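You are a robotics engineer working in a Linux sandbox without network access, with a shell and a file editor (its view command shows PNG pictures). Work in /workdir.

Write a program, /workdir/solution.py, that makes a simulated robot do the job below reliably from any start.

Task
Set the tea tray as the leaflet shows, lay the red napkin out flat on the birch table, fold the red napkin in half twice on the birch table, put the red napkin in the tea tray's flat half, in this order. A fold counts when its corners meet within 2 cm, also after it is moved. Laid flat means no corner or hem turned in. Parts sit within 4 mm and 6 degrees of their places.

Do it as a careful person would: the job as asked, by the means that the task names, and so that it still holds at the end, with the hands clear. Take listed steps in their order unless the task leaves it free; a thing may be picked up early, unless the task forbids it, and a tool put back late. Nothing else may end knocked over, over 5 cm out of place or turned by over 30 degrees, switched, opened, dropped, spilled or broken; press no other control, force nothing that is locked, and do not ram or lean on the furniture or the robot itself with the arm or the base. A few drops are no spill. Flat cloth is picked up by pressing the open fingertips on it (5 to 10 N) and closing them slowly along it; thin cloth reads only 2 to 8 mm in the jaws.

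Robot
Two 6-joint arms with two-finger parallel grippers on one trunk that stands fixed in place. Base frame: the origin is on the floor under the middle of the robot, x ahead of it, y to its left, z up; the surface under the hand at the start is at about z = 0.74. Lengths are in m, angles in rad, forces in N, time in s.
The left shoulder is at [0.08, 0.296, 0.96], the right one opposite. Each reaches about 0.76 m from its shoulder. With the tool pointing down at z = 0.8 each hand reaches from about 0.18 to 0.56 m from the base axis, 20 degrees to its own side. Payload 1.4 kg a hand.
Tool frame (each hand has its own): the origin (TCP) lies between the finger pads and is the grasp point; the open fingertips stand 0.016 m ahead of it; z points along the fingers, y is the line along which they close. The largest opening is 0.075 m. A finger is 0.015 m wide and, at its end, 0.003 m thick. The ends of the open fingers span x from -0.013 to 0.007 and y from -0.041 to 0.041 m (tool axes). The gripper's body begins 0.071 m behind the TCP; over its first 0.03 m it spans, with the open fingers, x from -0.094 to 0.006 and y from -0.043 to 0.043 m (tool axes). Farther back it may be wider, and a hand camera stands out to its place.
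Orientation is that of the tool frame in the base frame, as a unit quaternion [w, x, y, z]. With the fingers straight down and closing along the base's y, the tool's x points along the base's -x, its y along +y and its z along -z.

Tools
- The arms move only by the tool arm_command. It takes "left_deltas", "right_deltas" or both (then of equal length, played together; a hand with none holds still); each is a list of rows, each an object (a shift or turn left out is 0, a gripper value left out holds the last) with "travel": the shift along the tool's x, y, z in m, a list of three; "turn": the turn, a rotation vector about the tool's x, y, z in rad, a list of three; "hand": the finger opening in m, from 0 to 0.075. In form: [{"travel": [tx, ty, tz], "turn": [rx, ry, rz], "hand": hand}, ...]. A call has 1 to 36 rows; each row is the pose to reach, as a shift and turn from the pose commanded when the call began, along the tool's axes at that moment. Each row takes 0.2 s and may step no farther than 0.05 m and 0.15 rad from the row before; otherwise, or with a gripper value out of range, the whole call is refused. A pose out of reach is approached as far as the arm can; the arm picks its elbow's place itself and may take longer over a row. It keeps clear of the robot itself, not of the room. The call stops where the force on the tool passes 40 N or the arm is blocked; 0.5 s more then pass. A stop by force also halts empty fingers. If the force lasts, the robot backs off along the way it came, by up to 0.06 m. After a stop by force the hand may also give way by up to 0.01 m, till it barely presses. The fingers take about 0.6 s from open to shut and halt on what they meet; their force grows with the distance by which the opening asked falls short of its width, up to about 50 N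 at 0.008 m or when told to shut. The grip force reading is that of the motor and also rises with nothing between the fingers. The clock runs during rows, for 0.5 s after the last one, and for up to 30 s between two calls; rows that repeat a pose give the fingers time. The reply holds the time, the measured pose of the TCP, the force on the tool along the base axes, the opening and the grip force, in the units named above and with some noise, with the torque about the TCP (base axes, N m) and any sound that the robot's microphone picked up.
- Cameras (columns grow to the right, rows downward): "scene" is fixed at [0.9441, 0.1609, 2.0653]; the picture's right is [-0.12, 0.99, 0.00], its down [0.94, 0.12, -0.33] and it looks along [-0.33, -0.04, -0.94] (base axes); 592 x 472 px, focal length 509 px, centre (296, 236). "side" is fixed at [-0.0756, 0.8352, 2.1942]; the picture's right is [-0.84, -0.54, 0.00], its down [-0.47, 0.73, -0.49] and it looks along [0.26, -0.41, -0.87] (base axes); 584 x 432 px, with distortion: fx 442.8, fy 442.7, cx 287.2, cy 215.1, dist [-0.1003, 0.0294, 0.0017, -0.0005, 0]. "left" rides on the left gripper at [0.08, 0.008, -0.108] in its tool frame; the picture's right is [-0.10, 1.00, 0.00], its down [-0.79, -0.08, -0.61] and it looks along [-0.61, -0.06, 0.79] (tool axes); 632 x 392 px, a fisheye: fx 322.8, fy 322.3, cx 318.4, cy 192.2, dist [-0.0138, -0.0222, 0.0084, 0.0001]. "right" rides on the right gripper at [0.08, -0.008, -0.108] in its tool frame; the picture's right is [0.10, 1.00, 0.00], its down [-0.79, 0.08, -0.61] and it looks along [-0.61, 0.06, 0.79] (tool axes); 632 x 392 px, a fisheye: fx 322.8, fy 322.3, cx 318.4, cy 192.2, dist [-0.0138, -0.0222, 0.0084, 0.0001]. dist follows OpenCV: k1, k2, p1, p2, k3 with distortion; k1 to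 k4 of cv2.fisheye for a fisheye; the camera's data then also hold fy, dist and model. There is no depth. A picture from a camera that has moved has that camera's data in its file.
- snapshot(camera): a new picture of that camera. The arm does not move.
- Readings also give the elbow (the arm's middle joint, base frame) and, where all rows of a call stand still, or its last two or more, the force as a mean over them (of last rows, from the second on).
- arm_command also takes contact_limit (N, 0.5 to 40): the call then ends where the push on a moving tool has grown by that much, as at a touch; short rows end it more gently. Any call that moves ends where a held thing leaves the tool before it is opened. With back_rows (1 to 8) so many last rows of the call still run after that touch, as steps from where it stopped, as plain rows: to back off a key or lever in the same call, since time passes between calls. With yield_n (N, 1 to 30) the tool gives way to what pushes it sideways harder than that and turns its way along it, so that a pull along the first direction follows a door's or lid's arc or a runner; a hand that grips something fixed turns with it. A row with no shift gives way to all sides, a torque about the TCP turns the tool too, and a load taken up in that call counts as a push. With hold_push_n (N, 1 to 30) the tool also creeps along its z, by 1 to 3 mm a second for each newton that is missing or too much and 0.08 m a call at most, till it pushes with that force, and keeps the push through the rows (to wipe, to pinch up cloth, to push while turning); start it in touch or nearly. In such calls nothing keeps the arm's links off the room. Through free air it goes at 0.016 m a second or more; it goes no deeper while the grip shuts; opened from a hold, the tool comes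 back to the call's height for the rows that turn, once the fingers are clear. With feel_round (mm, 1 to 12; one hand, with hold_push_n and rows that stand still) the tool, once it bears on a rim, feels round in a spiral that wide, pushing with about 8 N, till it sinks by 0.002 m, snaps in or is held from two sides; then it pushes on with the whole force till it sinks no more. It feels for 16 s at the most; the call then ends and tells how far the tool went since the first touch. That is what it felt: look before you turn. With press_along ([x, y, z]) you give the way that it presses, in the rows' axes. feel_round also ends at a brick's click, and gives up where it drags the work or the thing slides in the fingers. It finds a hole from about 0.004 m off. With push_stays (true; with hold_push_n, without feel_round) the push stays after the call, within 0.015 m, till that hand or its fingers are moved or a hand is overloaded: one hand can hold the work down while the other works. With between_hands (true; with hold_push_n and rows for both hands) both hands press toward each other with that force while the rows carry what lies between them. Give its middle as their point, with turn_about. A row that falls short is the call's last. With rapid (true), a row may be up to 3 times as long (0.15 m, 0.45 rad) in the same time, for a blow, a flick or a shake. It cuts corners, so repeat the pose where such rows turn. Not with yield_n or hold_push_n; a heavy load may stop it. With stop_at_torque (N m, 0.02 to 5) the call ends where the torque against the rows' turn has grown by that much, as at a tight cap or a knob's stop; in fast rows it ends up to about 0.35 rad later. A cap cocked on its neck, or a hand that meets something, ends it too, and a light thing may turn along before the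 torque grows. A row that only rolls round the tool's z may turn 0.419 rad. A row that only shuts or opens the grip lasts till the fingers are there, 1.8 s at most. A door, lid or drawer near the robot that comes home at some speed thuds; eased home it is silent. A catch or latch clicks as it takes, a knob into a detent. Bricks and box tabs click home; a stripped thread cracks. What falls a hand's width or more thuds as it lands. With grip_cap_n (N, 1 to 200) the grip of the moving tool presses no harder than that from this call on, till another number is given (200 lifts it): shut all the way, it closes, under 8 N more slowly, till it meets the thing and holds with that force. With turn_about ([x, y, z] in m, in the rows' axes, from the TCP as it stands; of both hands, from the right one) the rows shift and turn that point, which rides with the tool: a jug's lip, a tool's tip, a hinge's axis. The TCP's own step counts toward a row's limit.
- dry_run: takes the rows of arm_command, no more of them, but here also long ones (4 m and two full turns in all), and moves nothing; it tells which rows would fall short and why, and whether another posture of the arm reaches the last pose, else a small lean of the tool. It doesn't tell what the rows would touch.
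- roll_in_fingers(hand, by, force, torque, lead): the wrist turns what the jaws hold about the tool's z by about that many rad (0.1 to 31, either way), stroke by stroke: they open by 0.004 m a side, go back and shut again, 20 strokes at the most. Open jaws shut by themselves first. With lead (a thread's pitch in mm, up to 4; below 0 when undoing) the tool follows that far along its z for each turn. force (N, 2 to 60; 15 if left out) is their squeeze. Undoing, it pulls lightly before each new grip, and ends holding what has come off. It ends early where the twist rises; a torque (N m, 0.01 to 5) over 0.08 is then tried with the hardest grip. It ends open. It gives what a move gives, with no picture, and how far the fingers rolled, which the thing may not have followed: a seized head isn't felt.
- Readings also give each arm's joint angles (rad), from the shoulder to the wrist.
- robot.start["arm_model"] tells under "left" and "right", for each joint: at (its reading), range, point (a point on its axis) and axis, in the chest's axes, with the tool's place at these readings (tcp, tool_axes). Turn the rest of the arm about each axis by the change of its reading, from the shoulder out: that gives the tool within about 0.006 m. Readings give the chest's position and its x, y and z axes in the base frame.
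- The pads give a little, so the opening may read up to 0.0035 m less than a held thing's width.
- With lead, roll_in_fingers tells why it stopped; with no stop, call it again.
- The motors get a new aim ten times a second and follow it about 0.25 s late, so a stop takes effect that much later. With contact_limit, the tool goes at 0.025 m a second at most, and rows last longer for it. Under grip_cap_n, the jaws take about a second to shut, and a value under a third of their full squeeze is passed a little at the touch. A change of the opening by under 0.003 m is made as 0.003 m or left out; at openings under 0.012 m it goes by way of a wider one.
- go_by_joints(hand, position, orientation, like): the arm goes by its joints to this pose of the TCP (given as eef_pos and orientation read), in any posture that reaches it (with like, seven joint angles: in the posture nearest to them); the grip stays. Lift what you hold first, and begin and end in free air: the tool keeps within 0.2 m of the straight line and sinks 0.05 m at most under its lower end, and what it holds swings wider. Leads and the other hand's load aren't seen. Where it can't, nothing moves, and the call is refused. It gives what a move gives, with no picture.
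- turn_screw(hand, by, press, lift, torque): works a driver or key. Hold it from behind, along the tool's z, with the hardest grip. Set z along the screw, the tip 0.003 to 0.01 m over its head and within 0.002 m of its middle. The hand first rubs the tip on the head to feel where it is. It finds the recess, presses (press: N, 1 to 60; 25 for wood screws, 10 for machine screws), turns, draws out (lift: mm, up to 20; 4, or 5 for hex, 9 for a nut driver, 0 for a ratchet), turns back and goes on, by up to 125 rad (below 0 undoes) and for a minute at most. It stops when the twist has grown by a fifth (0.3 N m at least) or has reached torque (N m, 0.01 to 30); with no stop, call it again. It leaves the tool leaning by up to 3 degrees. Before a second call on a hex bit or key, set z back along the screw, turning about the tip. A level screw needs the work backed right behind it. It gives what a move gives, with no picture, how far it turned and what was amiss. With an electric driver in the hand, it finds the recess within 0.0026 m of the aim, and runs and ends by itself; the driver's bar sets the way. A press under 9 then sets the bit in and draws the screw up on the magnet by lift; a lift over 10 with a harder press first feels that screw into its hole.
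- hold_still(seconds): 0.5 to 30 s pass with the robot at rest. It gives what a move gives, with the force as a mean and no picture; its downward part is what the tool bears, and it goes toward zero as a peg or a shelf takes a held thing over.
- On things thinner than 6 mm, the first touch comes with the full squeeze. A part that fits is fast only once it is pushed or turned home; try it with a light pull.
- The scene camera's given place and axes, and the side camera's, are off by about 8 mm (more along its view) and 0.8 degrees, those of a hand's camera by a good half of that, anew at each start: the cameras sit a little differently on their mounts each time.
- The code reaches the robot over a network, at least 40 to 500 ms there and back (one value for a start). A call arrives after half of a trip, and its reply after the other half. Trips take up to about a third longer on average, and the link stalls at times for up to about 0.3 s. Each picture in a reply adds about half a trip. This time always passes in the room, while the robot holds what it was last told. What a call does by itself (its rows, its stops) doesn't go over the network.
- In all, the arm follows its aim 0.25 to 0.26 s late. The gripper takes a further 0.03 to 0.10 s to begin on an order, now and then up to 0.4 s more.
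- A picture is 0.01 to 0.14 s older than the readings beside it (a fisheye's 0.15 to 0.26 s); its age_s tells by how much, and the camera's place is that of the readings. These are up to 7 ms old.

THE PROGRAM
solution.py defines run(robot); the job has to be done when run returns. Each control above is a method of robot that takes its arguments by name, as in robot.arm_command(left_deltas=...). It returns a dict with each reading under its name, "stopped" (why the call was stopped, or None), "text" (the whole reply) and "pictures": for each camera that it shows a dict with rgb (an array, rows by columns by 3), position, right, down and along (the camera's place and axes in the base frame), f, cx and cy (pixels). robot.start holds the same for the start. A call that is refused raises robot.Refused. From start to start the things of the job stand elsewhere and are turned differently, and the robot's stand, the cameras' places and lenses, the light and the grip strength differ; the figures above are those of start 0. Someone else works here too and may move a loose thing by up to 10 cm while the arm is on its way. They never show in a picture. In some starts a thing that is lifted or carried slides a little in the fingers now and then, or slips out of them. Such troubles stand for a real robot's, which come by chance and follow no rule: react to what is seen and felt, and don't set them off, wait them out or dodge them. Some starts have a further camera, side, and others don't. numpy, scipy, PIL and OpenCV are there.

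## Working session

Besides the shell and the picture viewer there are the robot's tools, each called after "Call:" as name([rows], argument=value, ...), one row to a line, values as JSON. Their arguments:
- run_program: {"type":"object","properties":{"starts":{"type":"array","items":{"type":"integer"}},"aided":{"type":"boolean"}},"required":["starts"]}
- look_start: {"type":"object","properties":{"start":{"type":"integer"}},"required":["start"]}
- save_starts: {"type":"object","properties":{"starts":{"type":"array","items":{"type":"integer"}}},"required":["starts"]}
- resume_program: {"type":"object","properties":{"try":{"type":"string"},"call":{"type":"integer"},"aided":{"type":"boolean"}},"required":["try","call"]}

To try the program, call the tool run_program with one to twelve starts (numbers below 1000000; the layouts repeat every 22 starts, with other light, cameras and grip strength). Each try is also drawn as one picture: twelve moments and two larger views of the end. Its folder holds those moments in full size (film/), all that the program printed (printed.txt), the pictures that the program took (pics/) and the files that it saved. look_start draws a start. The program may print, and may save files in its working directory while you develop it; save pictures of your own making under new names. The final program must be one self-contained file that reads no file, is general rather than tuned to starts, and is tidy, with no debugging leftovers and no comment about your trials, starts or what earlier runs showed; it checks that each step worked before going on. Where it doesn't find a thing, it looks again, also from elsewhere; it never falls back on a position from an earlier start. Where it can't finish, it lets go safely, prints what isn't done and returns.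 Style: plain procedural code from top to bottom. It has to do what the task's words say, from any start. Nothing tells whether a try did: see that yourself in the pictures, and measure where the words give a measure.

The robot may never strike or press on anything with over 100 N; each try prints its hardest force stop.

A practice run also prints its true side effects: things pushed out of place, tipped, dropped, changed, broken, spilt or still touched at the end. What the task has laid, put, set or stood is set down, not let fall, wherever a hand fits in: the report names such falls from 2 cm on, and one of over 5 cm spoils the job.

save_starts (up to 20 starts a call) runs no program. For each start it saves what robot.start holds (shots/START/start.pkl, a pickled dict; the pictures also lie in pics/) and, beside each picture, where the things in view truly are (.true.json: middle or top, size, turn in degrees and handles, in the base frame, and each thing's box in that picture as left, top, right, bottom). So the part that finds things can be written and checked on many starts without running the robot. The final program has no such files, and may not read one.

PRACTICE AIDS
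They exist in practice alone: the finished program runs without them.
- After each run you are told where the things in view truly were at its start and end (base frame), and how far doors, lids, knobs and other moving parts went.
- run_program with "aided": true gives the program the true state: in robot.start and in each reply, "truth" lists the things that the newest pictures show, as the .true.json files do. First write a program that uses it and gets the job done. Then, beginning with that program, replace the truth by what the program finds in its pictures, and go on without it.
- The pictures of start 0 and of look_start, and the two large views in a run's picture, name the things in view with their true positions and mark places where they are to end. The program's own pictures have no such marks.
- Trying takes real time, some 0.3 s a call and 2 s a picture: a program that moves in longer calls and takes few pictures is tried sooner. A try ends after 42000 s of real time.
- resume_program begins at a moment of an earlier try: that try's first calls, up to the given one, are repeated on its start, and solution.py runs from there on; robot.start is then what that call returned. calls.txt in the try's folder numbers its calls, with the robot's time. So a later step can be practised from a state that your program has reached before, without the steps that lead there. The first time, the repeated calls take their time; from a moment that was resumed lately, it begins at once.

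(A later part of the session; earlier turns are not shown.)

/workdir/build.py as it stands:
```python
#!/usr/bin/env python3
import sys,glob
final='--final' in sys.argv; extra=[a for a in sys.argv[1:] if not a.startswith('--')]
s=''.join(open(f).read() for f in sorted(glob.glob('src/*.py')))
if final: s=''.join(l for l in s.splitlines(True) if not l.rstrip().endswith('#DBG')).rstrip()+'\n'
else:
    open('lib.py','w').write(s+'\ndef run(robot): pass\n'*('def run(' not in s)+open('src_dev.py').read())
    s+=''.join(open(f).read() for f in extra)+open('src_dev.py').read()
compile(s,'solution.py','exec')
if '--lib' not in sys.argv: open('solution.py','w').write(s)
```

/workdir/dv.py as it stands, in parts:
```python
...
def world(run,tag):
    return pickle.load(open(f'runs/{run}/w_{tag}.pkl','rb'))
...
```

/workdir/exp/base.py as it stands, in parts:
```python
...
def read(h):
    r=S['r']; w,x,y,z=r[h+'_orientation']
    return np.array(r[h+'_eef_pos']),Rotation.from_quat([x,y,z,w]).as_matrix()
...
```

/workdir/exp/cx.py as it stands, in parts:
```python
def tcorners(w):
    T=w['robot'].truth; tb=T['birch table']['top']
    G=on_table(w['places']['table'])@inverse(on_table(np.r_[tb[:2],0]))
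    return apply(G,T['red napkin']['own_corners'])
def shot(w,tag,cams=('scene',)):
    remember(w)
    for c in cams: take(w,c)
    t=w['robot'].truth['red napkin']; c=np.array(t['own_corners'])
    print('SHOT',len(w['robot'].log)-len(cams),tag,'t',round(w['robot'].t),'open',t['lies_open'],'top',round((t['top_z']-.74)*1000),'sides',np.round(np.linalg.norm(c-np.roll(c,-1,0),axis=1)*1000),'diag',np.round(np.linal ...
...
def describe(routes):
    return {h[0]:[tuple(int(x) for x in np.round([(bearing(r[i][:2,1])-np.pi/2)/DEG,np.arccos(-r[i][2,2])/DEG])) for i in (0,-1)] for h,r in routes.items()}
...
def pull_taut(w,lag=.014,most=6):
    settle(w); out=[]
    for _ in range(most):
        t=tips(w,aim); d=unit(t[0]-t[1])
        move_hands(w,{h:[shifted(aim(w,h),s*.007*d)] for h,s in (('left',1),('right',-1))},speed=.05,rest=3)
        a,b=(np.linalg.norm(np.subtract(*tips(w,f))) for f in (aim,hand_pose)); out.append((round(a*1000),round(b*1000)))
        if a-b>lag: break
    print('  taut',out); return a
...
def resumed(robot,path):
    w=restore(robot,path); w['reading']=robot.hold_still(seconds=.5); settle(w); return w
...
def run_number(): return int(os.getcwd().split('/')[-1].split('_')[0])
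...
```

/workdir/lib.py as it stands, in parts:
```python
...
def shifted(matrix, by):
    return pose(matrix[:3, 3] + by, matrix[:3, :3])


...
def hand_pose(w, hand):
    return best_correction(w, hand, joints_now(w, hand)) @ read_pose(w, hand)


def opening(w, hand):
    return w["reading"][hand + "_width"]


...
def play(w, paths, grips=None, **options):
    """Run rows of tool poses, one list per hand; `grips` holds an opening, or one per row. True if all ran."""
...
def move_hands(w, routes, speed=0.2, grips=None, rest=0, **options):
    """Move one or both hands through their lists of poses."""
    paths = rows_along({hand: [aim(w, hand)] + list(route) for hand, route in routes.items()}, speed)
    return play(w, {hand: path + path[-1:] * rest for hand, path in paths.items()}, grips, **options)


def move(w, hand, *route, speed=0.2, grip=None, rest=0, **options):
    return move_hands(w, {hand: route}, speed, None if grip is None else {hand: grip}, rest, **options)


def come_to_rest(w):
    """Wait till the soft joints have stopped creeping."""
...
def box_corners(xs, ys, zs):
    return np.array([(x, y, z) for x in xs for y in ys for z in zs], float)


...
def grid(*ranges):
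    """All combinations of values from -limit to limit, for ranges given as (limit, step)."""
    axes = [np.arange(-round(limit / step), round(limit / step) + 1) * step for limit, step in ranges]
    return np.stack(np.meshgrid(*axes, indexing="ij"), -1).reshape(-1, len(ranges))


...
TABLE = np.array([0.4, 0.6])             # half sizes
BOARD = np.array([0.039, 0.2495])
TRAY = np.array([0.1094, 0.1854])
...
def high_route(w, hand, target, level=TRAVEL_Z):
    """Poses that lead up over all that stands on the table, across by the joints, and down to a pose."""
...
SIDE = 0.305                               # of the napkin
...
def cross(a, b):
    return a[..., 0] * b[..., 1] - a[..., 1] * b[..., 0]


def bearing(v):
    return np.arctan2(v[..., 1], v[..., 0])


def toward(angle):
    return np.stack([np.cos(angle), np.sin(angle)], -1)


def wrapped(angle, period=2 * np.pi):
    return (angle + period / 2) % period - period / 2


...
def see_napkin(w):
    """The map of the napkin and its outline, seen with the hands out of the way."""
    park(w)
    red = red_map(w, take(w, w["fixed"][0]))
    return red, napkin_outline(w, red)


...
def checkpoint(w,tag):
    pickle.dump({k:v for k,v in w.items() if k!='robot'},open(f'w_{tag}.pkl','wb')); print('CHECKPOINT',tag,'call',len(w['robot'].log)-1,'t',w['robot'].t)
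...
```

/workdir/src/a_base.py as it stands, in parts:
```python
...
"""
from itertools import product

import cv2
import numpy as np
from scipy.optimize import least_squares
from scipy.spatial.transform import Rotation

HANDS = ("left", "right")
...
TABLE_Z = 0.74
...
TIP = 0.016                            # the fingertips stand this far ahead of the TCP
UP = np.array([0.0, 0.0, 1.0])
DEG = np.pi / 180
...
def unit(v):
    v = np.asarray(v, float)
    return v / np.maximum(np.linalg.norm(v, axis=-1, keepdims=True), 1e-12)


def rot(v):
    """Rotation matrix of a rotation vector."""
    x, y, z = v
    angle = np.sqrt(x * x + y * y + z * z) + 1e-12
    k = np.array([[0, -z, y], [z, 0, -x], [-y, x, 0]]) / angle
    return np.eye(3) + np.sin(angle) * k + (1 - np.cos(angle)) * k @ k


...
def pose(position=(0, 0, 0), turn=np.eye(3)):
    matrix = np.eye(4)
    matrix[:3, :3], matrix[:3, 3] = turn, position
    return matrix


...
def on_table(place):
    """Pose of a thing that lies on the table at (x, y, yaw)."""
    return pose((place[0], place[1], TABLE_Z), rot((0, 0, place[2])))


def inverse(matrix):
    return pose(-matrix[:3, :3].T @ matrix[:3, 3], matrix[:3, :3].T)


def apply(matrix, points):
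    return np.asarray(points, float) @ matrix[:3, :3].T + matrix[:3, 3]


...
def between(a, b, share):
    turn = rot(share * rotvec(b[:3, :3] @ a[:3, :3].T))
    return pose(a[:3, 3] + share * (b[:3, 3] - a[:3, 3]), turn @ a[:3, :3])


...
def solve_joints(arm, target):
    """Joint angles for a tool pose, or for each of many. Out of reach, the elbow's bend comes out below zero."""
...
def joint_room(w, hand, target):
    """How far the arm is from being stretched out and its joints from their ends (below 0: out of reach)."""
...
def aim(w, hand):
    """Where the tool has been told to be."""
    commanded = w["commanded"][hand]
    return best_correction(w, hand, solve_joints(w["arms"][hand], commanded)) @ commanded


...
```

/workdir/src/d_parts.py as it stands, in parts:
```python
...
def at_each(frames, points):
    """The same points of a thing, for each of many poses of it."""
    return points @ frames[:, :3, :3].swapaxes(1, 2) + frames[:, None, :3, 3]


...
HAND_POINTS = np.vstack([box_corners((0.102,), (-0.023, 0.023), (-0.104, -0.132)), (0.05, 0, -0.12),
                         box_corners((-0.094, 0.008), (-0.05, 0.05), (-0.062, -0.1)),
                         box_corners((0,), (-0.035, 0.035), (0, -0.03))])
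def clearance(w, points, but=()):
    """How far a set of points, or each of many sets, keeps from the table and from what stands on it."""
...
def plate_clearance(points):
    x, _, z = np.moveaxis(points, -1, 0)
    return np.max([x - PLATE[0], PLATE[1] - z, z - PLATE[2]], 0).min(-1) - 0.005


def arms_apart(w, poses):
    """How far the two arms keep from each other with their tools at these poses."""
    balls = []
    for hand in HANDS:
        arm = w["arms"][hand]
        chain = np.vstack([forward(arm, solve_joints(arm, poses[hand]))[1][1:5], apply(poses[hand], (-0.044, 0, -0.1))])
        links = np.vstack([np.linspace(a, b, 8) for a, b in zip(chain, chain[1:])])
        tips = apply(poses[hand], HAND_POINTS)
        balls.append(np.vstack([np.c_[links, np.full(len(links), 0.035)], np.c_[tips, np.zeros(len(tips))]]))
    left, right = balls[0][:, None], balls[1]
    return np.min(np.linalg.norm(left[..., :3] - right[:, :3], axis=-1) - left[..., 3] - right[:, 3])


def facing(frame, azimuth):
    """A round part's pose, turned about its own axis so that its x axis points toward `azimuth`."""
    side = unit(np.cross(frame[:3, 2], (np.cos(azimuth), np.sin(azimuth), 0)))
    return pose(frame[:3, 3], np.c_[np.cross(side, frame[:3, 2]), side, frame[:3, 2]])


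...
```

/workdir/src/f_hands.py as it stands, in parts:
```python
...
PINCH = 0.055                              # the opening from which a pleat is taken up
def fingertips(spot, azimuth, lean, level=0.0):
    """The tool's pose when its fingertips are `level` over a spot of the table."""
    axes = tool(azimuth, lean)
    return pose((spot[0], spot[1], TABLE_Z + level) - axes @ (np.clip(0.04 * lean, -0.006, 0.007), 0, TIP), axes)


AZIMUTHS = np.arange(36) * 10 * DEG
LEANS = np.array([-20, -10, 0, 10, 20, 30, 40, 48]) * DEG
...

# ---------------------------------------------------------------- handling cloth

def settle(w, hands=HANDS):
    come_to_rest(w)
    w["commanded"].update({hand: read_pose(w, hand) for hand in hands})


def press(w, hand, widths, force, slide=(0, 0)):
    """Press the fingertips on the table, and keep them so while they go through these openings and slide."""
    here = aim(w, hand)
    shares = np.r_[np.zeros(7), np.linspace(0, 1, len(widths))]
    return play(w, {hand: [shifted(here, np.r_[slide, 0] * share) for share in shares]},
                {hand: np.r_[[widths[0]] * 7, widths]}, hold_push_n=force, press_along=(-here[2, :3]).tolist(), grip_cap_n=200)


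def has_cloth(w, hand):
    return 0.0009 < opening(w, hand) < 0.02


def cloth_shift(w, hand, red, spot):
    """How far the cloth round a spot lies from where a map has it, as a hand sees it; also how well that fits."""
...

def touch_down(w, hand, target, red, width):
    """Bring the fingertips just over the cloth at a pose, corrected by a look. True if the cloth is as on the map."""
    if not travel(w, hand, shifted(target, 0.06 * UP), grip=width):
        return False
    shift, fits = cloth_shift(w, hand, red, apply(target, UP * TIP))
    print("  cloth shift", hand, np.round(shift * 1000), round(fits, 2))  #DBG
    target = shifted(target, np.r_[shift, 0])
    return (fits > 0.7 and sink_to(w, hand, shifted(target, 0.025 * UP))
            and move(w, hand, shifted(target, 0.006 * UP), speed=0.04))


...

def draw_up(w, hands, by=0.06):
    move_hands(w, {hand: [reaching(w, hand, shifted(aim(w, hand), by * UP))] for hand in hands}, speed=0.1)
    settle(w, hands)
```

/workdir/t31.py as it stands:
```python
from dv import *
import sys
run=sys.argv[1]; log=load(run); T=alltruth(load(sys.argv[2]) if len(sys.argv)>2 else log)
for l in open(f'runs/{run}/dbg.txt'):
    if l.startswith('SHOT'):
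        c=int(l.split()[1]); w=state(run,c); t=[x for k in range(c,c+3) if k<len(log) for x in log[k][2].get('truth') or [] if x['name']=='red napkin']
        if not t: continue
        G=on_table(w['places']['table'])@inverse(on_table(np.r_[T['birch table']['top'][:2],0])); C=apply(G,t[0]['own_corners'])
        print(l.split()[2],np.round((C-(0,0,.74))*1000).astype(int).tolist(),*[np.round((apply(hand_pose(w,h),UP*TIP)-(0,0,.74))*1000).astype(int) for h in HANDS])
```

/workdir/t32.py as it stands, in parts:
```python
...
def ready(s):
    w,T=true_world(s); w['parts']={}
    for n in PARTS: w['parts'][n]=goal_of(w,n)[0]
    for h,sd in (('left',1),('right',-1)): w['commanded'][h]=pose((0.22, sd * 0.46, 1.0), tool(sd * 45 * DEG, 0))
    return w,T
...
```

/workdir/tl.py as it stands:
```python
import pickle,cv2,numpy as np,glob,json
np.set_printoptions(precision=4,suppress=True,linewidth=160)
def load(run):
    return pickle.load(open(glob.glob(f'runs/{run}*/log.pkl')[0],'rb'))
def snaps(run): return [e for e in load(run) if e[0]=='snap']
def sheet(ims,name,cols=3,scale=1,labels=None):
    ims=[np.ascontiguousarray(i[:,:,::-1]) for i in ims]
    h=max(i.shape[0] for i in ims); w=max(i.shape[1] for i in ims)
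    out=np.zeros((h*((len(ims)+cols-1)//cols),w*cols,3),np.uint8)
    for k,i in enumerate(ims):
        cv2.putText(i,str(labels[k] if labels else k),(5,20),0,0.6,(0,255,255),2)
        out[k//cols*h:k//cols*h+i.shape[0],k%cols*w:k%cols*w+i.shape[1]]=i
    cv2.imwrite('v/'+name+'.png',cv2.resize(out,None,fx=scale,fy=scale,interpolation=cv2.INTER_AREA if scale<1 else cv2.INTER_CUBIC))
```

```bash
cd /workdir && cp -r src src_bak5 && python3 - <<'E'
import re
s=open('src/d_parts.py').read()
a=s.index('def arms_apart'); b=s.index('def facing')
s=s[:a]+s[b:]; open('src/d_parts.py','w').write(s)
s=open('src/f_hands.py').read()
a=s.index('AZIMUTHS ='); b=s.index('# ---------------------------------------------------------------- handling cloth')
new='''TURNS, LEANS = (values.ravel() * DEG for values in np.meshgrid(np.arange(0, 360, 15), np.r_[-30:41:10, 48]))
BODY_POINTS = np.vstack([HAND_POINTS[HAND_POINTS[:, 2] < -0.02], box_corners((-0.08, -0.005), (-0.035, 0.035), (-0.2,))])
# Balls (x, y, z, radius) that hold a hand and its camera.
HAND_BALLS = np.vstack([(-0.003, 0, 0.002, 0.016), (-0.012, 0, -0.025, 0.025), (-0.028, 0, -0.052, 0.033),
                        np.c_[box_corners((-0.022, -0.066), (-0.018, 0.018), (-0.095,)), [0.032] * 4],
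                        (-0.044, 0, -0.13, 0.045), (0.025, 0, -0.12, 0.015), (0.05, 0, -0.12, 0.015), (0.088, 0, -0.118, 0.025)])


def arm_balls(w, hand, frames):
    """Balls that hold an arm from its elbow on, for each of many tool poses: their middles and radii."""
    arm = w["arms"][hand]
    swing, lift, elbow, bend = solve_joints(arm, frames).T[:4, :, None]
    out, pitch = np.c_[toward(arm["signs"][0] * swing[:, 0]), 0 * swing], bend + lift + elbow - np.pi / 2
    wrist = at_each(frames, arm["wrist"][None])[:, 0]
    knuckle = wrist - arm["link"] * (np.cos(pitch) * out - np.sin(pitch) * UP)
    elbow = (arm["base"] + arm["shoulder"][0] * out + arm["shoulder"][2] * UP
             + arm["upper"] * (np.sin(lift) * out + np.cos(lift) * UP))
    links = np.concatenate([np.linspace(elbow, knuckle, 6, axis=1), np.linspace(wrist, knuckle, 2, False, axis=1)], 1)
    return np.concatenate([links, at_each(frames, HAND_BALLS[:, :3])], 1), np.r_[[0.042] * 8, HAND_BALLS[:, 3]]


def apart_marks(w, frames):
    """Marks for how far the arms keep apart, with each of the left one's tool poses and each of the right one's."""
    (left, radii), (right, _) = (arm_balls(w, hand, np.array(frames[hand])) for hand in HANDS)
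    gaps = cdist(left.reshape(-1, 3), right.reshape(-1, 3)).reshape(len(left), len(radii), len(right), len(radii))
    return ((gaps - radii).min(3) - radii[:, None]).min(1) / 0.03 - 0.2


def pose_marks(w, hand, frames):
    """Marks for tool poses: 1 where the arm is well within its range and clear of things, below 0 where it isn't."""
    points = at_each(frames, BODY_POINTS)
    x, y, z = np.moveaxis(apply(inverse(on_table(w["places"]["table"])), points), -1, 0)
    leaflet, bench = np.max([-x, -0.18 - y, z - 0.28], 0).min(-1), np.maximum(y + TABLE[1] + 0.08, z - 0.2).min(-1)
    gaps = np.min([clearance(w, points), plate_clearance(points), leaflet, bench], 0)
    return np.minimum(np.minimum(joint_room(w, hand, frames) / 0.12, gaps / 0.012), 1)


TIP_POSES = np.array([fingertips((0, 0), turn + np.pi / 2, lean, -TABLE_Z) for turn, lean in zip(TURNS, LEANS)])


def tool_choices(w, hand, spot, closing=0.0, level=0.0, roll=(0, 0, 0), which=slice(None)):
    """Poses with the fingertips on a spot, for each lean and each turn from a closing direction; and their marks."""
    frames = pose(np.r_[spot, TABLE_Z + level], rot(roll) @ rot(closing * UP)) @ TIP_POSES[which]
    return frames, pose_marks(w, hand, frames) - 0.3 * LEANS[which] ** 2


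def stances(w, spots, closings, faults, level=0.0, roll=(0, 0, 0)):
    """The likeliest of each hand's tool choices, given their faults: indices, poses, and a mark for each pair.

    A hand with no spot stays where it is.
    """
    indices, frames, marks = {}, {}, {}
    for hand in HANDS:
        indices[hand], frames[hand], marks[hand] = np.zeros(1, int), aim(w, hand)[None], np.ones(1)
        if hand in spots:
            which = np.flatnonzero(faults[hand] < 1)
            poses, worth = tool_choices(w, hand, spots[hand], closings[hand], level, roll, which)
            best = np.argsort(faults[hand][which] - worth)[:max(1, min(40, np.sum(worth > 0)))]
            indices[hand], frames[hand], marks[hand] = which[best], poses[best], worth[best]
    return indices, frames, np.minimum(np.minimum.outer(marks["left"], marks["right"]), apart_marks(w, frames))


def reaching(w, hand, target):
    """A pose in the air, with the fingers pointed farther outward if the arm needs that."""
    tip = apply(target, UP * TIP)
    axis = unit(np.cross(tip - w["arms"][hand]["base"], UP))
    pitches = np.arange(0, 80, 5) * DEG
    poses = np.tile(pose(-tip) @ target, (len(pitches), 1, 1))
    poses[:, :3] = Rotation.from_rotvec(pitches[:, None] * axis).as_matrix() @ poses[:, :3]
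    poses[:, :3, 3] += tip
    return poses[(pose_marks(w, hand, poses) - 0.5 * pitches).argmax()]


def routes_of(w, starts, ends, turn, trail, steps):
    """Poses that take the hands from `starts` to `ends`, turning round each other by `turn`.

    A step is the share of the way, a shift along `trail` and a rise.
    """
    first, last = (np.mean([frame[:3, 3] for frame in frames.values()], 0) for frames in (starts, ends))
    return {hand: [starts[hand]] + [reaching(
        w, hand, pose(first + share * (last - first) + np.r_[ahead * trail, up], rot(share * turn * UP))
        @ between(pose(-first) @ starts[hand], inverse(pose(last, rot(turn * UP))) @ ends[hand], share))
        for share, ahead, up in steps] for hand in starts}


def route_mark(w, routes):
    """A mark for moving one or both hands through their lists of poses."""
    count = max(map(len, routes.values()))
    apart_mark = np.diag(apart_marks(w, {hand: routes.get(hand, [aim(w, hand)] * count) for hand in HANDS})).min()
    return min(apart_mark, *(pose_marks(w, hand, np.array(route)).min() for hand, route in routes.items()))


def plan_carry(w, spots, closings, choices, steps, strictness, level=0.0, tip_over=0.0):
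    """The best way to take cloth at `spots` (one per hand) and bring it to one of `choices`.

    A choice is (worth, the hands' spots at the end, the cloth's turn, the direction in which it trails).
    `strictness` weighs keeping to the closing directions, and not twisting the cloth. Returns a mark and the routes.
    """
    askew = strictness[0] * wrapped(TURNS, np.pi) ** 2
    twisted = strictness[1] * wrapped(TURNS - TURNS[:, None]) ** 2 + 0.05 * (LEANS - LEANS[:, None]) ** 2
    taken, firsts, taking = stances(w, spots, closings, {hand: askew for hand in spots})
    pairs = np.argwhere(taking > 0)
    best = (-np.inf, None)
    for worth, ends, turn, trail in sorted(choices, key=lambda choice: -choice[0]) if len(pairs) else ():
        if worth + taking.max() <= best[0]:
            break
        faults = {hand: (hand in spots) * (askew[:, None] + twisted)[taken[hand]] for hand in HANDS}
        laid, lasts, laying = stances(w, ends, {hand: closings[hand] + turn for hand in ends},
                                      {hand: faults[hand].min(0) for hand in ends}, level,
                                      tip_over * np.cross(np.r_[trail, 0], UP))
        left, right = (faults[hand][:, laid[hand]][pairs[:, side]] for side, hand in enumerate(HANDS))
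        worths = worth - (left[:, :, None] + right[:, None]) / 2
        hopes = worths + np.minimum(taking[taking > 0][:, None, None], np.where(laying > 0, laying, -np.inf))
        for _ in range(3):
            pair, *last = where = np.unravel_index(hopes.argmax(), hopes.shape)
            if hopes[where] <= best[0]:
                break
            routes = routes_of(w, *({hand: frames[hand][picks[HANDS.index(hand)]] for hand in spots}
                                    for frames, picks in ((firsts, pairs[pair]), (lasts, last))), turn, trail, steps)
            mark = route_mark(w, routes)
            if mark > 0 and min(hopes[where], worths[where] + mark) > best[0]:
                best = (min(hopes[where], worths[where] + mark), routes)
            alike = [abs(wrapped(TURNS[taken[hand][pairs[:, side]]] - TURNS[taken[hand][pairs[pair, side]]])) < 0.8
                     for side, hand in enumerate(HANDS)]
            hopes[alike[0] & alike[1]] = -np.inf
    return best


'''
open('src/f_hands.py','w').write(s[:a]+new+s[b:])
s=open('src/a_base.py').read().replace('from itertools import product\n\n','').replace('from scipy.spatial.transform','from scipy.spatial.distance import cdist\nfrom scipy.spatial.transform'); open('src/a_base.py','w').write(s)
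E
grep -n "product(" src/*.py
cat > src/g_fold.py <<'E'


# ---------------------------------------------------------------- folding

BITE = 0.018                               # a pleat reaches this far up between the fingers
DRAG = 0.05                                # hanging cloth is drawn this far along the table, so that no hem rolls under


def turned(points, angle):
    return np.asarray(points) @ rot(angle * UP)[:2, :2].T


def rectangle_of(outline):
    """The rectangle that fits an outline best: its middle, the direction of its longer sides and its two half sizes."""
    middle, sizes, angle = cv2.minAreaRect(np.float32(outline))
    x = least_squares(lambda x: np.max(np.abs(turned(outline - x[:2], -x[2])) - x[3:], 1),
                      np.r_[middle, angle * DEG, np.divide(sizes, 2)], loss="cauchy", f_scale=0.002).x
    return x[:2], x[2] + np.pi / 2 * (x[4] > x[3]), np.sort(x[3:])[::-1]


def rim_of(middle, angle, halves):
    """Points round a rectangle."""
    points = grid((1, 0.25), (1, 0.25))
    return middle + turned(points[np.abs(points).max(1) == 1] * halves, angle)


def free_room(w, spots):
    """How far some spots keep from the tray, the drying board and the leaflet; and from the table's edges."""
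    tray, board, table = (turned(spots - w["places"][name][:2], -w["places"][name][2]) for name in ("tray", "board", "table"))
    things = [np.max(np.abs(tray) - TRAY, -1), np.max(np.abs(board) - BOARD, -1), np.max((0, -0.18) - table, -1)]
    return np.min(things), np.min(np.array(TABLE) - np.abs(table))


def crease_spots(middle, across, reach):
    """The hands' spots on a crease: the left hand's to the left, as seen along the direction `across`."""
    return {hand: middle + side * reach * toward(across + np.pi / 2) for hand, side in zip(HANDS, (1, -1))}


def fold_steps(length):
    """Lift cloth by its crease till it hangs free, carry it, and lay it down drawing it along."""
    high, far = length + 0.012, length + DRAG
    return [(0, 0, 0.4 * high), (0, 0, 0.8 * high), (0.25, 0.25 * far, high), (0.5, 0.5 * far, high), (0.75, 0.75 * far, high),
            (1, far, high), (1, DRAG + 0.5 * length, 0.47 * length), (1, DRAG, 0.01), (1, 0, 0)]


def fold_places(w, halves):
    """Places for a folded napkin with these half sizes (across its crease, along it): (worth, middle, direction across)."""
    places = []
    for ahead, aside, across in grid((0.08, 0.02), (0.09, 0.03), (60 * DEG, 15 * DEG)):
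        middle = apply(on_table(w["places"]["table"]), (0.16 - TABLE[0] + ahead, aside - 0.25, 0))[:2]
        swept = rim_of(middle + DRAG / 2 * toward(across), across, np.add(halves, (DRAG / 2, 0)))
        things, edges = free_room(w, swept)
        if things > 0.005 and edges > -0.02:
            places.append((-5 * max(0, 0.025 - things) - 5 * max(0, 0.01 - edges), middle, across))
    return places


def second_fold_mark(w, middle, across):
    """How well the hands can take the middle line of a once folded napkin."""
    askew = {hand: 30 * wrapped(TURNS, np.pi) ** 2 for hand in HANDS}
    return max(stances(w, crease_spots(middle, across + side, SIDE / 4 - 0.012), {hand: across + side for hand in HANDS},
                       askew)[2].max() for side in (np.pi / 2, -np.pi / 2))


def plan_fold(w, lines, places, length):
    """The best way to fold along one of `lines` (the hands' spots on it) onto one of `places`: a mark and the routes."""
    plans = []
    for spots in lines:
        along = spots["left"] - spots["right"]
        closing, reach = bearing(along) - np.pi / 2, np.linalg.norm(along) / 2
        choices = [(worth, crease_spots(middle - (length / 2 - BITE) * toward(across), across, reach),
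                    wrapped(across - closing), toward(across)) for worth, middle, across in places]
        plans.append(plan_carry(w, spots, {hand: closing for hand in HANDS}, choices, fold_steps(length), (30, 3), 0.008, 35 * DEG))
    return max(plans, key=lambda plan: plan[0])
E
./build.py --lib; cat > t33.py <<'E'
from t32 import *
import time
exec(open('exp/cx.py').read())
def uv(w,p): return np.round(p[:2]-w['places']['table'][:2]+(.4,0),2)
for s in map(int,sys.argv[1:]):
    w,T=ready(s); tb=w['places']['table']; t=time.time()
    P=[(a+second_fold_mark(w,m,c),m,c) for a,m,c in fold_places(w,(SIDE/4,SIDE/2))]; t1=time.time()
    mid=tb[:2]+(-.4+.175,-.26)
    m,R=plan_fold(w,[crease_spots(mid,0,SIDE/2-.018)],P,SIDE/2); t2=time.time()
    print(s,tb[:2],len(P),'best worth',round(max(p[0] for p in P),2),'fold1',round(m,2),R and describe(R),R and [uv(w,R[h][-1][:3,3]) for h in HANDS])
    if not R: continue
    e=np.array([apply(R[h][-1],UP*TIP)[:2] for h in HANDS]); c=bearing(e[0]-e[1])-np.pi/2; mid=e.mean(0)+(SIDE/4-BITE)*toward(c)
    m,R=plan_fold(w,[crease_spots(mid,c+k,SIDE/4-.012) for k in (np.pi/2,-np.pi/2)],fold_places(w,(SIDE/4,SIDE/4)),SIDE/2)
    print('   across',round(c/DEG),'fold2',round(m,2),R and describe(R),R and [uv(w,R[h][i][:3,3]) for i in (0,-1) for h in HANDS],np.round(np.diff([t,t1,t2,time.time()]),1))
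E
python3 t33.py 0 7 8 10 11 14 6 3
```

```text
0 [0.63 0.17] 260 best worth 0.92 fold1 1.6 {'l': [(-90, 0), (-90, 35)], 'r': [(90, 0), (90, 35)]} [array([ 0.11, -0.21]), array([ 0.11, -0.47])]
   across 0 fold2 -inf None None [1.5 1.  5.7]
7 [0.78 0.07] 269 best worth 0.63 fold1 -inf None None
8 [0.68 0.07] 244 best worth 0.92 fold1 1.61 {'l': [(-90, 20), (-135, 40)], 'r': [(90, 30), (27, 38)]} [array([ 0.21, -0.08]), array([ 0.02, -0.27])]
   across -45 fold2 0.85 {'l': [(-45, 40), (-90, 51)], 'r': [(-45, 20), (-90, 40)]} [array([ 0.11, -0.17]), array([ 0.2 , -0.27]), array([ 0.07, -0.27]), array([ 0.07, -0.4 ])] [1.1 0.5 0.4]
10 [0.63 0.22] 244 best worth 0.92 fold1 1.63 {'l': [(-90, 0), (-132, 35)], 'r': [(90, 10), (12, 34)]} [array([ 0.32, -0.18]), array([ 0.09, -0.32])]
   across -60 fold2 0.92 {'l': [(-60, 30), (-90, 45)], 'r': [(-240, 30), (90, 45)]} [array([ 0.2 , -0.25]), array([ 0.27, -0.37]), array([ 0.11, -0.27]), array([ 0.11, -0.41])] [1.1 0.7 0.7]
11 [0.73 0.12] 259 best worth 0.85 fold1 1.63 {'l': [(-90, 30), (-132, 39)], 'r': [(90, 0), (30, 35)]} [array([ 0.24, -0.07]), array([ 0.01, -0.2 ])]
   across -60 fold2 0.92 {'l': [(-60, 30), (-90, 45)], 'r': [(-240, 30), (90, 45)]} [array([ 0.12, -0.13]), array([ 0.19, -0.25]), array([ 0.03, -0.27]), array([ 0.03, -0.41])] [1.1 0.3 0.1]
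14 [0.68 0.22] 244 best worth 0.92 fold1 1.81 {'l': [(-90, 10), (-132, 39)], 'r': [(90, 10), (30, 36)]} [array([ 0.28, -0.19]), array([ 0.05, -0.32])]
   across -60 fold2 0.92 {'l': [(-60, 30), (-90, 45)], 'r': [(-240, 30), (90, 45)]} [array([ 0.16, -0.26]), array([ 0.23, -0.37]), array([ 0.05, -0.27]), array([ 0.05, -0.41])] [1.1 0.3 0.2]
6 [0.73 0.17] 244 best worth 0.85 fold1 1.71 {'l': [(90, 20), (30, 35)], 'r': [(90, 0), (30, 35)]} [array([ 0.24, -0.09]), array([ 0.01, -0.23])]
   across -60 fold2 0.85 {'l': [(-60, 40), (-90, 51)], 'r': [(-240, 20), (90, 40)]} [array([ 0.13, -0.16]), array([ 0.19, -0.27]), array([ 0.03, -0.27]), array([ 0.03, -0.4 ])] [1.1 0.3 0.1]
3 [0.63 0.12] 244 best worth 0.92 fold1 1.6 {'l': [(-90, 0), (-90, 35)], 'r': [(90, 0), (90, 35)]} [array([ 0.11, -0.15]), array([ 0.11, -0.41])]
   across 0 fold2 -inf None None [1.1 0.7 5. ]
```

```bash
cd /workdir
cat > exp/c7.py <<'E'
def moved(w,c0): print('   moved',np.round((tcorners(w)-c0)*1000).astype(int).tolist())
def hover(w,targets,width):
    move_hands(w,{h:high_route(w,h,shifted(t,.06*UP)) for h,t in targets.items()},grips={h:width for h in targets}); come_to_rest(w)
def run(robot):
    w=resumed(robot,'/workdir/runs/021_start99/w_fold1.pkl')
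    order,iH,fH=[(('left','right'),.015,7),(('left','right'),.004,12),(('right','left'),.004,7),(('right','left'),.015,22)][run_number()-27]; print('VAR',order,iH,fH)
    red,o=see_napkin(w); mid,ang,hv=rectangle_of(o); n=toward(ang+np.pi/2); n*=np.sign(n[0]); c0=tcorners(w); print(mid,ang/DEG,hv)
    spots={'left':mid-(hv[1]-.012)*n,'right':mid+(hv[1]-iH)*n}
    m,R=plan_fold(w,[spots],fold_places(w,(SIDE/4,SIDE/4)),.135); print('plan',m,R and describe(R))
    hover(w,{h:R[h][0] for h in R},PINCH); T={}
    for h in R:
        s,f=cloth_shift(w,h,red,spots[h]); print('  shift',h,s,f); T[h]=shifted(R[h][0],np.r_[s,0])
    move_hands(w,{h:[shifted(T[h],.025*UP)] for h in R},speed=.04); settle(w)
    for h in order:
        move(w,h,shifted(T[h],.006*UP),speed=.04); press(w,h,np.linspace(PINCH,0,7),fH if h=='right' else 7)
        print('  pinch',h,opening(w,h),np.round((hand_pose(w,h)-T[h])[:3,3]*1000,1)); shot(w,'pinch'+h[0],('scene','left','right')); moved(w,c0)
    settle(w); move_hands(w,{h:R[h][1:2] for h in R},speed=.08,rest=2); shot(w,'up',('scene','left','right')); moved(w,c0)
    move_hands(w,{h:R[h][2:7] for h in R},speed=.1,rest=3); shot(w,'hang',('scene','left','right'))
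    move_hands(w,{h:R[h][7:] for h in R},speed=.08,rest=2); shot(w,'laid',('scene','left','right'))
    play(w,{h:[aim(w,h)]*2 for h in R},{h:.02 for h in R})
    move_hands(w,{h:[aim(w,h)@pose((0,0,-.05))] for h in R},speed=.06); settle(w)
    see_napkin(w); shot(w,'fold2'); print(gaps(w)); checkpoint(w,'fold2')
E
./build.py exp/cx.py exp/c7.py && python3 - <<'E'
from dv import *
exec(open('exp/cx.py').read())
w=world('021_start99','fold1'); print(w['parts'].keys())
mid=np.array([.43,-.13]); n=toward(-4*DEG)
spots={'left':mid-.064*n,'right':mid+.07*n}
m,R=plan_fold(w,[spots],fold_places(w,(SIDE/4,SIDE/4)),.135); print('plan',m,R and describe(R),R and [R[h][-1][:3,3] for h in R])
E
```

```text
dict_keys([])
plan 0.25164027683955176 {'l': [(-4, 48), (-90, 51)], 'r': [(-4, 0), (-90, 36)]} [array([ 0.3717, -0.1503,  0.7617]), array([ 0.3717, -0.2861,  0.7618])]
```

Call:
resume_program(try="runs/021_start99", call=155, aided=true)

```text
start 99: the program ran to its end; ended at 402 s after 41 calls; force stops 0; side effects: none; picture: runs/027_start99/film.png
truly, at the start (base frame, m): wooden tea tray middle [0.612, 0.294, 0.751], turned -97.0 degrees; tea cup middle [0.397, 0.529, 0.784], turned -122.0 degrees; mint tea tin middle [0.415, 0.234, 0.778], turned -90.0 degrees; sugar pot middle [0.365, 0.141, 0.768], turned -120.0 degrees; tea infuser middle [0.385, 0.414, 0.775], turned -2.0 degrees; cup lid middle [0.425, 0.322, 0.763], turned 83.0 degrees; sugar pot lid middle [0.361, 0.062, 0.753], turned 37.0 degrees; red napkin middle [0.515, -0.267, 0.757], its own corners [[0.525, -0.186, 0.763], [0.566, -0.271, 0.741], [0.558, -0.402, 0.741], [0.401, -0.204, 0.741]], 37% lying open; birch table top [0.73, 0.12, 0.74], turned -90.0 degrees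; tea tray's flat half top [0.603, 0.218, 0.745], turned -97.0 degrees; drying board middle [0.415, 0.29, 0.744], turned -90.0 degrees
truly, at the end (base frame, m): wooden tea tray middle [0.612, 0.294, 0.751], turned -97.0 degrees; tea cup middle [0.397, 0.529, 0.784], turned -122.0 degrees; mint tea tin middle [0.415, 0.234, 0.778], turned -90.0 degrees; sugar pot middle [0.365, 0.141, 0.768], turned -120.0 degrees; tea infuser middle [0.385, 0.414, 0.775], turned -2.0 degrees; cup lid middle [0.425, 0.322, 0.763], turned 83.0 degrees; sugar pot lid middle [0.361, 0.062, 0.753], turned 37.0 degrees; red napkin middle [0.411, -0.176, 0.756], its own corners [[0.51, -0.184, 0.742], [0.347, -0.204, 0.751], [0.335, -0.191, 0.741], [0.53, -0.151, 0.741]], 22% lying open; birch table top [0.73, 0.12, 0.74], turned -90.0 degrees; tea tray's flat half top [0.603, 0.218, 0.745], turned -97.0 degrees; moisture meter middle [0.35, -0.667, 0.91], turned 90.0 degrees; copper watering jug middle [0.138, -0.731, 0.962], turned -70.0 degrees; drying board middle [0.415, 0.29, 0.744], turned -90.0 degrees; soaking bowl middle [-0.07, -0.68, 0.928], turned 90.0 degrees
truly, parts that move: green card box right front ear turns from 90 (shut) to 0 (open) degrees: -0 at the start, -0 to -0 on the way, -0 at the end; green card box inner wall turns from 90 (shut) to 0 (open) degrees: -0 at the start, -0 to -0 on the way, -0 at the end; green card box wall top turns from 90 (shut) to 0 (open) degrees: -0 at the start, -0 to -0 on the way, -0 at the end; green card box front wall turns from 90 (shut) to 0 (open) degrees: -0 at the start, -0 to -0 on the way, -0 at the end; green card box right side turns from 90 (shut) to 0 (open) degrees: 0 at the start, 0 to 0 on the way, 0 at the end
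```

```bash
cd /workdir && grep -v "look" runs/027_start99/dbg.txt | cut -c1-200; python3 t31.py 027_start99 017_start99; python3 cs.py 027 all scene,left,right 6 0.7
```

```text
VAR ('left', 'right') 0.015 7
[ 0.4256 -0.1304] 85.99299303048095 [0.1571 0.0749]
plan 0.08642429676261318 {'l': [(-4, 48), (-90, 51)], 'r': [(-4, 10), (-90, 40)]}
  !! 5 336.5 ['left hand out of reach, approached as far as the arm can: row 19 (row 19: the arm would meet the other arm; short by 0.024 m and 0.035 rad)', 'right hand out of reach, approached as far
  !! 6 337.8 ['the right forearm leant on something, up to 18 N']
  !! 7 339.1 ['the right forearm leant on something, up to 18 N']
  shift left [-0. -0.] 1.0
  shift right [-0. -0.] 1.0
  !! 10 341.6 ['right hand out of reach, approached as far as the arm can: row 1 (row 1: the arm would meet the other arm; short by 0.003 m and 0.017 rad)', 'the left forearm leant on something, up to
  !! 11 342.9 ['the left forearm leant on something, up to 20 N']
  !! 12 347.9 ['the left forearm leant on something, up to 21 N']
  pinch left 0.0016 [ 18.9 -18.   -3.2]
SHOT 14 pinchl t 358 open 0.45 top 24 sides [297.  10. 304.  12.] diag [299. 302.] z [ 4. 11.  1.  1.] w 0.0016 0.0545
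   moved [[-36, -17, 3], [-7, -6, 1], [-3, -10, 0], [-30, -9, 0]]
  !! 17 364.2 ['the right upper arm leant on something, up to 31 N', 'hardest press of base, trunk or arm so far: 31 N']
  !! 18 369.2 ['the right upper arm leant on something, up to 39 N', 'hardest press of base, trunk or arm so far: 39 N']
  pinch right 0.0 [ 1.4  9.7 10.4]
SHOT 19 pinchr t 369 open 0.44 top 32 sides [303.   9. 306.   7.] diag [305. 304.] z [ 2. 11.  2.  1.] w 0.0016 0.0
   moved [[-32, -9, 1], [-10, -4, 1], [-6, -8, 1], [-29, -5, 0]]
  !! 22 371.8 ['the right upper arm leant on something, up to 32 N', 'hardest press of base, trunk or arm so far: 39 N']
  !! 23 374.2 ['the left forearm leant on something, up to 29 N', 'hardest press of base, trunk or arm so far: 39 N']
SHOT 24 up t 374 open 0.44 top 51 sides [290.  10. 303.   9.] diag [296. 298.] z [ 3. 11.  3.  1.] w 0.0016 0.0
   moved [[-25, -25, 2], [-76, 1, 1], [-69, -7, 2], [-22, -16, 0]]
  !! 27 381.1 ['the left forearm leant on something, up to 13 N', 'hardest press of base, trunk or arm so far: 39 N']
SHOT 28 hang t 381 open 0.18 top 127 sides [126.  25. 140.  37.] diag [133. 140.] z [ 2. 11.  2.  1.] w 0.0016 0.0
  !! 31 387.1 ['hardest press of base, trunk or arm so far: 39 N']
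SHOT 32 laid t 387 open 0.2 top 51 sides [160.  20. 193.  36.] diag [171. 184.] z [ 7. 10.  0.  1.] w 0.0016 0.0
  !! 35 390.2 ['hardest press of base, trunk or arm so far: 39 N']
  !! 36 392.2 ['hardest press of base, trunk or arm so far: 39 N']
  !! 37 393.4 ['hardest press of base, trunk or arm so far: 39 N']
  !! 38 394.7 ['hardest press of base, trunk or arm so far: 39 N']
  !! 39 401.4 ['hardest press of base, trunk or arm so far: 39 N']
SHOT 41 fold2 t 401 open 0.22 top 55 sides [164.  20. 199.  39.] diag [175. 191.] z [ 2. 11.  1.  1.] w 0.0748 0.0751
{'10': 164, '20': 175, '21': 20, '30': 38, '31': 190, '32': 199}
CHECKPOINT fold2 call 41 t 401.4
pinchl [[473, 9, 4], [484, -288, 11], [484, -290, 1], [483, 14, 1]] [ 387 -145    3] [ 554 -145  151]
pinchr [[477, 17, 2], [481, -286, 11], [481, -288, 2], [484, 18, 1]] [ 396 -134    4] [ 481 -124   11]
up [[484, 1, 3], [416, -281, 11], [418, -287, 3], [491, 7, 1]] [ 356 -128   43] [ 474 -134   51]
hang [[550, -117, 2], [462, -207, 11], [442, -194, 2], [531, -86, 1]] [ 561 -189  119] [ 560 -274  146]
laid [[520, -177, 7], [366, -217, 10], [352, -206, 0], [535, -145, 1]] [ 367 -181    8] [ 381 -277    5]
fold2 [[511, -187, 2], [348, -205, 11], [336, -192, 1], [532, -155, 1]] [222 461 246] [ 221 -460  244]
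```

View /workdir/v/a.png

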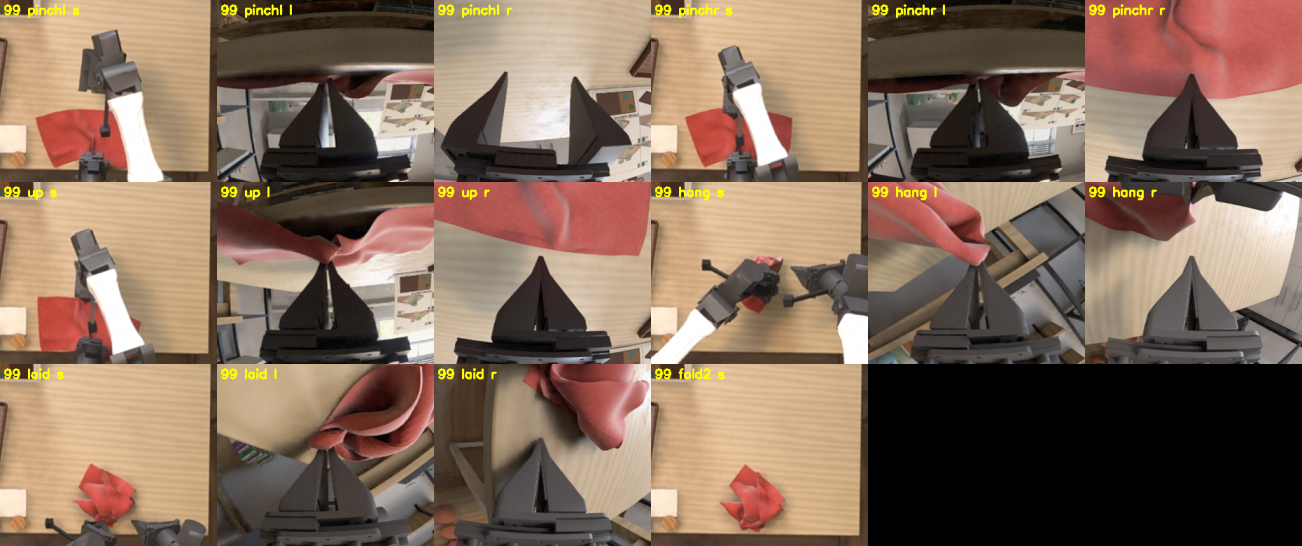

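```bash
cd /workdir
python3 - <<'E'
s=open('src/f_hands.py').read()
s=s.replace("/ 0.03 - 0.2","/ 0.04 - 0.5").replace("[0.042] * 8","[0.048] * 8")
a=s.index('def touch_down'); b=s.index('def draw_up')
s=s[:a]+'''def hover(w, targets, red, width):
    """Bring the fingertips over their poses on the cloth. Returns the poses as corrected by a look, or None if the
    cloth isn't as the map has it."""
    routes = {hand: high_route(w, hand, shifted(target, 0.06 * UP)) for hand, target in targets.items()}
    arrived = move_hands(w, routes, grips={hand: width for hand in targets})
    come_to_rest(w)
    seen = {hand: cloth_shift(w, hand, red, apply(target, UP * TIP)) for hand, target in targets.items()}
    print("  cloth shift", {hand: (np.round(shift * 1000), round(float(fits), 2)) for hand, (shift, fits) in seen.items()})  #DBG
    if not arrived or min(fits for _, fits in seen.values()) < 0.7:
        return None
    targets = {hand: shifted(target, np.r_[seen[hand][0], 0]) for hand, target in targets.items()}
    arrived = move_hands(w, {hand: [shifted(target, 0.025 * UP)] for hand, target in targets.items()}, speed=0.04)
    settle(w, targets)
    return targets if arrived else None


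def pinch(w, hand, target, force=7, width=PINCH):
    """Take up a pleat of cloth, from just over it. True if there is some between the fingers."""
    done = move(w, hand, shifted(target, 0.006 * UP), speed=0.04) and press(w, hand, np.linspace(width, 0, 7), force)
    print("  pinch", hand, opening(w, hand), np.round((hand_pose(w, hand) - target)[:3, 3] * 1000, 1))  #DBG
    return done and has_cloth(w, hand)


'''+s[b:]
open('src/f_hands.py','w').write(s)
s=open('src/g_fold.py').read()
s=s.replace('def fold_places(w, halves):','def fold_places(w, halves, overhang=0.0):').replace('(60 * DEG, 15 * DEG)','(90 * DEG, 15 * DEG)')
s=s.replace('''        if things > 0.005 and edges > -0.02:
            places.append((-5 * max(0, 0.025 - things) - 5 * max(0, 0.01 - edges), middle, across))''','''        if things > 0.005 and edges > -overhang:
            places.append((-5 * max(0, 0.025 - things) - 3 * max(0, 0.01 - edges), middle, across))''')
s=s.replace('''    return max(stances(w, crease_spots(middle, across + side, SIDE / 4 - 0.012), {hand: across + side for hand in HANDS},
                       askew)[2].max() for side in (np.pi / 2, -np.pi / 2))''','''    closing = wrapped(across + np.pi / 2, np.pi)
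    return stances(w, crease_spots(middle, closing, SIDE / 4 - 0.012), {hand: closing for hand in HANDS}, askew)[2].max()''')
open('src/g_fold.py','w').write(s)
s=open('t33.py').read()
s=s.replace("fold_places(w,(SIDE/4,SIDE/2))]","fold_places(w,(SIDE/4,SIDE/2),.07) if c<-40*DEG]").replace("(-.4+.175,-.26)","(-.4+.165-.03*(s==7),-.245)").replace("for k in (np.pi/2,-np.pi/2)","for k in (np.pi/2,)").replace("SIDE/2)","SIDE/2-BITE)")
open('t33.py','w').write(s)
s=open('src/g_fold.py').read().replace("middle - (length / 2 - BITE) * toward(across)","middle - (SIDE / 4 - BITE) * toward(across)").replace("def plan_fold(w, lines, places, length):","def plan_fold(w, lines, places):").replace("fold_steps(length), (30","fold_steps(SIDE / 2 - BITE), (30")
open('src/g_fold.py','w').write(s)
s=open('t33.py').read().replace(",P,SIDE/2-BITE)",",P)").replace("(SIDE/4,SIDE/4)),SIDE/2-BITE)","(SIDE/4,SIDE/4)))"); open('t33.py','w').write(s)
E
./build.py --lib; python3 t33.py 0 7 8 10 11 14 6 3 | sed 's/array//g'
```

```text
0 [0.63 0.17] 217 best worth 0.88 fold1 1.31 {'l': [(-90, 10), (-150, 36)], 'r': [(90, 10), (65, 31)]} [([ 0.33, -0.18]), ([ 0.09, -0.32])]
   across -61 fold2 0.73 {'l': [(-61, 40), (-60, 51)], 'r': [(-241, 20), (-240, 40)]} [([ 0.21, -0.25]), ([ 0.27, -0.36]), ([ 0.15, -0.25]), ([ 0.21, -0.37])] [0.6 2.  3.1]
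7 [0.78 0.07] 220 best worth 0.81 fold1 1.22 {'l': [(-90, 30), (-150, 35)], 'r': [(90, 0), (30, 35)]} [([ 0.18, -0.09]), ([-0.05, -0.23])]
   across -60 fold2 0.73 {'l': [(-60, 40), (-75, 51)], 'r': [(-240, 20), (-255, 40)]} [([ 0.07, -0.16]), ([ 0.13, -0.27]), ([ 0.04, -0.17]), ([ 0.07, -0.3 ])] [0.6 0.6 4.3]
8 [0.68 0.07] 212 best worth 0.88 fold1 1.28 {'l': [(-90, 20), (-135, 40)], 'r': [(90, 20), (80, 30)]} [([ 0.21, -0.08]), ([ 0.02, -0.27])]
   across -46 fold2 0.52 {'l': [(-46, 40), (-90, 51)], 'r': [(-46, 20), (-90, 40)]} [([ 0.11, -0.17]), ([ 0.2 , -0.26]), ([ 0.07, -0.27]), ([ 0.07, -0.4 ])] [0.6 1.4 6.4]
10 [0.63 0.22] 212 best worth 0.88 fold1 1.4 {'l': [(90, 10), (30, 40)], 'r': [(90, 20), (65, 30)]} [([ 0.32, -0.18]), ([ 0.09, -0.32])]
   across -61 fold2 0.85 {'l': [(-61, 40), (-90, 51)], 'r': [(-241, 30), (90, 45)]} [([ 0.21, -0.24]), ([ 0.28, -0.36]), ([ 0.11, -0.27]), ([ 0.11, -0.41])] [0.6 1.7 1. ]
11 [0.73 0.12] 219 best worth 0.88 fold1 1.7 {'l': [(-90, 20), (-132, 39)], 'r': [(90, 0), (30, 35)]} [([ 0.24, -0.1 ]), ([ 0.01, -0.23])]
   across -60 fold2 0.85 {'l': [(-60, 40), (-90, 51)], 'r': [(-240, 30), (90, 45)]} [([ 0.12, -0.16]), ([ 0.19, -0.28]), ([ 0.03, -0.27]), ([ 0.03, -0.41])] [0.6 0.5 0.2]
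14 [0.68 0.22] 212 best worth 0.88 fold1 1.72 {'l': [(90, 0), (15, 51)], 'r': [(90, 30), (15, 45)]} [([ 0.35, -0.18]), ([ 0.09, -0.25])]
   across -75 fold2 0.85 {'l': [(-75, 30), (-90, 45)], 'r': [(-255, 40), (90, 51)]} [([ 0.23, -0.21]), ([ 0.26, -0.34]), ([ 0.07, -0.27]), ([ 0.07, -0.41])] [0.6 0.9 0.6]
6 [0.73 0.17] 212 best worth 0.88 fold1 1.78 {'l': [(90, 20), (15, 40)], 'r': [(90, 30), (15, 45)]} [([ 0.29, -0.12]), ([ 0.03, -0.19])]
   across -75 fold2 0.85 {'l': [(-75, 30), (-90, 45)], 'r': [(-255, 40), (90, 51)]} [([ 0.17, -0.15]), ([ 0.2 , -0.28]), ([ 0.03, -0.27]), ([ 0.03, -0.41])] [0.6 0.3 2.8]
3 [0.63 0.12] 212 best worth 0.88 fold1 1.19 {'l': [(-90, 10), (-150, 40)], 'r': [(90, 20), (65, 30)]} [([ 0.32, -0.09]), ([ 0.09, -0.23])]
   across -61 fold2 0.85 {'l': [(-61, 40), (-90, 51)], 'r': [(-241, 30), (90, 45)]} [([ 0.21, -0.15]), ([ 0.28, -0.27]), ([ 0.11, -0.27]), ([ 0.11, -0.41])] [0.6 1.7 1.2]
```

```bash
cd /workdir && sed -i 's|/ 0.04 - 0.5|/ 0.025 - 0.7|' src/f_hands.py && cat > exp/c8.py <<'E'
def moved(w,c0): print('   moved',np.round((tcorners(w)-c0)*1000).astype(int).tolist())
CAMS=('scene','left','right')
def do_fold(w,red,R,order=('right','left'),force={},lag=.008,width=PINCH,tag='fold'):
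    c0=tcorners(w); T=hover(w,{h:R[h][0] for h in R},red,width)
    for h in order:
        pinch(w,h,T[h],force.get(h,7),width); shot(w,'pinch'+h[0],CAMS); moved(w,c0)
    settle(w); move_hands(w,{h:R[h][1:2] for h in R},speed=.08,rest=2); shot(w,'up',CAMS); moved(w,c0)
    move_hands(w,{h:R[h][2:7] for h in R},speed=.1,rest=2); e=np.zeros(3)
    if lag:
        d=unit(R['left'][-1][:3,3]-R['right'][-1][:3,3]); e=d*(pull_taut(w,lag)-np.linalg.norm(apply(R['left'][-1],UP*TIP)-apply(R['right'][-1],UP*TIP)))/2
    shot(w,'hang',CAMS)
    move_hands(w,{h:[shifted(p,e*(1 if h=='left' else -1)) for p in R[h][7:]] for h in R},speed=.08,rest=2); shot(w,'laid',CAMS)
    play(w,{h:[aim(w,h)]*2 for h in R},{h:.02 for h in R})
    move_hands(w,{h:[aim(w,h)@pose((0,0,-.05))] for h in R},speed=.06); settle(w)
    see_napkin(w); shot(w,tag); print(gaps(w)); checkpoint(w,tag)
def fold1(w,offset):
    red,o=see_napkin(w); mid,ang,hv=rectangle_of(o); print(mid,ang/DEG,hv)
    lines=[crease_spots(mid+offset/2*toward(a),a,hv[1-k%2]-.018) for k in range(4) for a in [ang+k*np.pi/2] if abs(wrapped(a))<60*DEG]
    P=[(a+second_fold_mark(w,m,c),m,c) for a,m,c in fold_places(w,(SIDE/4,SIDE/2),.07) if c<-40*DEG]
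    m,R=plan_fold(w,lines,P); print('plan',m,R and describe(R)); do_fold(w,red,R,tag='fold1')
def run(robot):
    w=resumed(robot,'/workdir/runs/017_start99/w_flat1.pkl')
    w['parts']={'lid':pose((.361,.062,.75))} if 0 else {}
    fold1(w,[0,.01][run_number()-28])
E
./build.py exp/cx.py exp/c8.py
```

```text
(no output)
```

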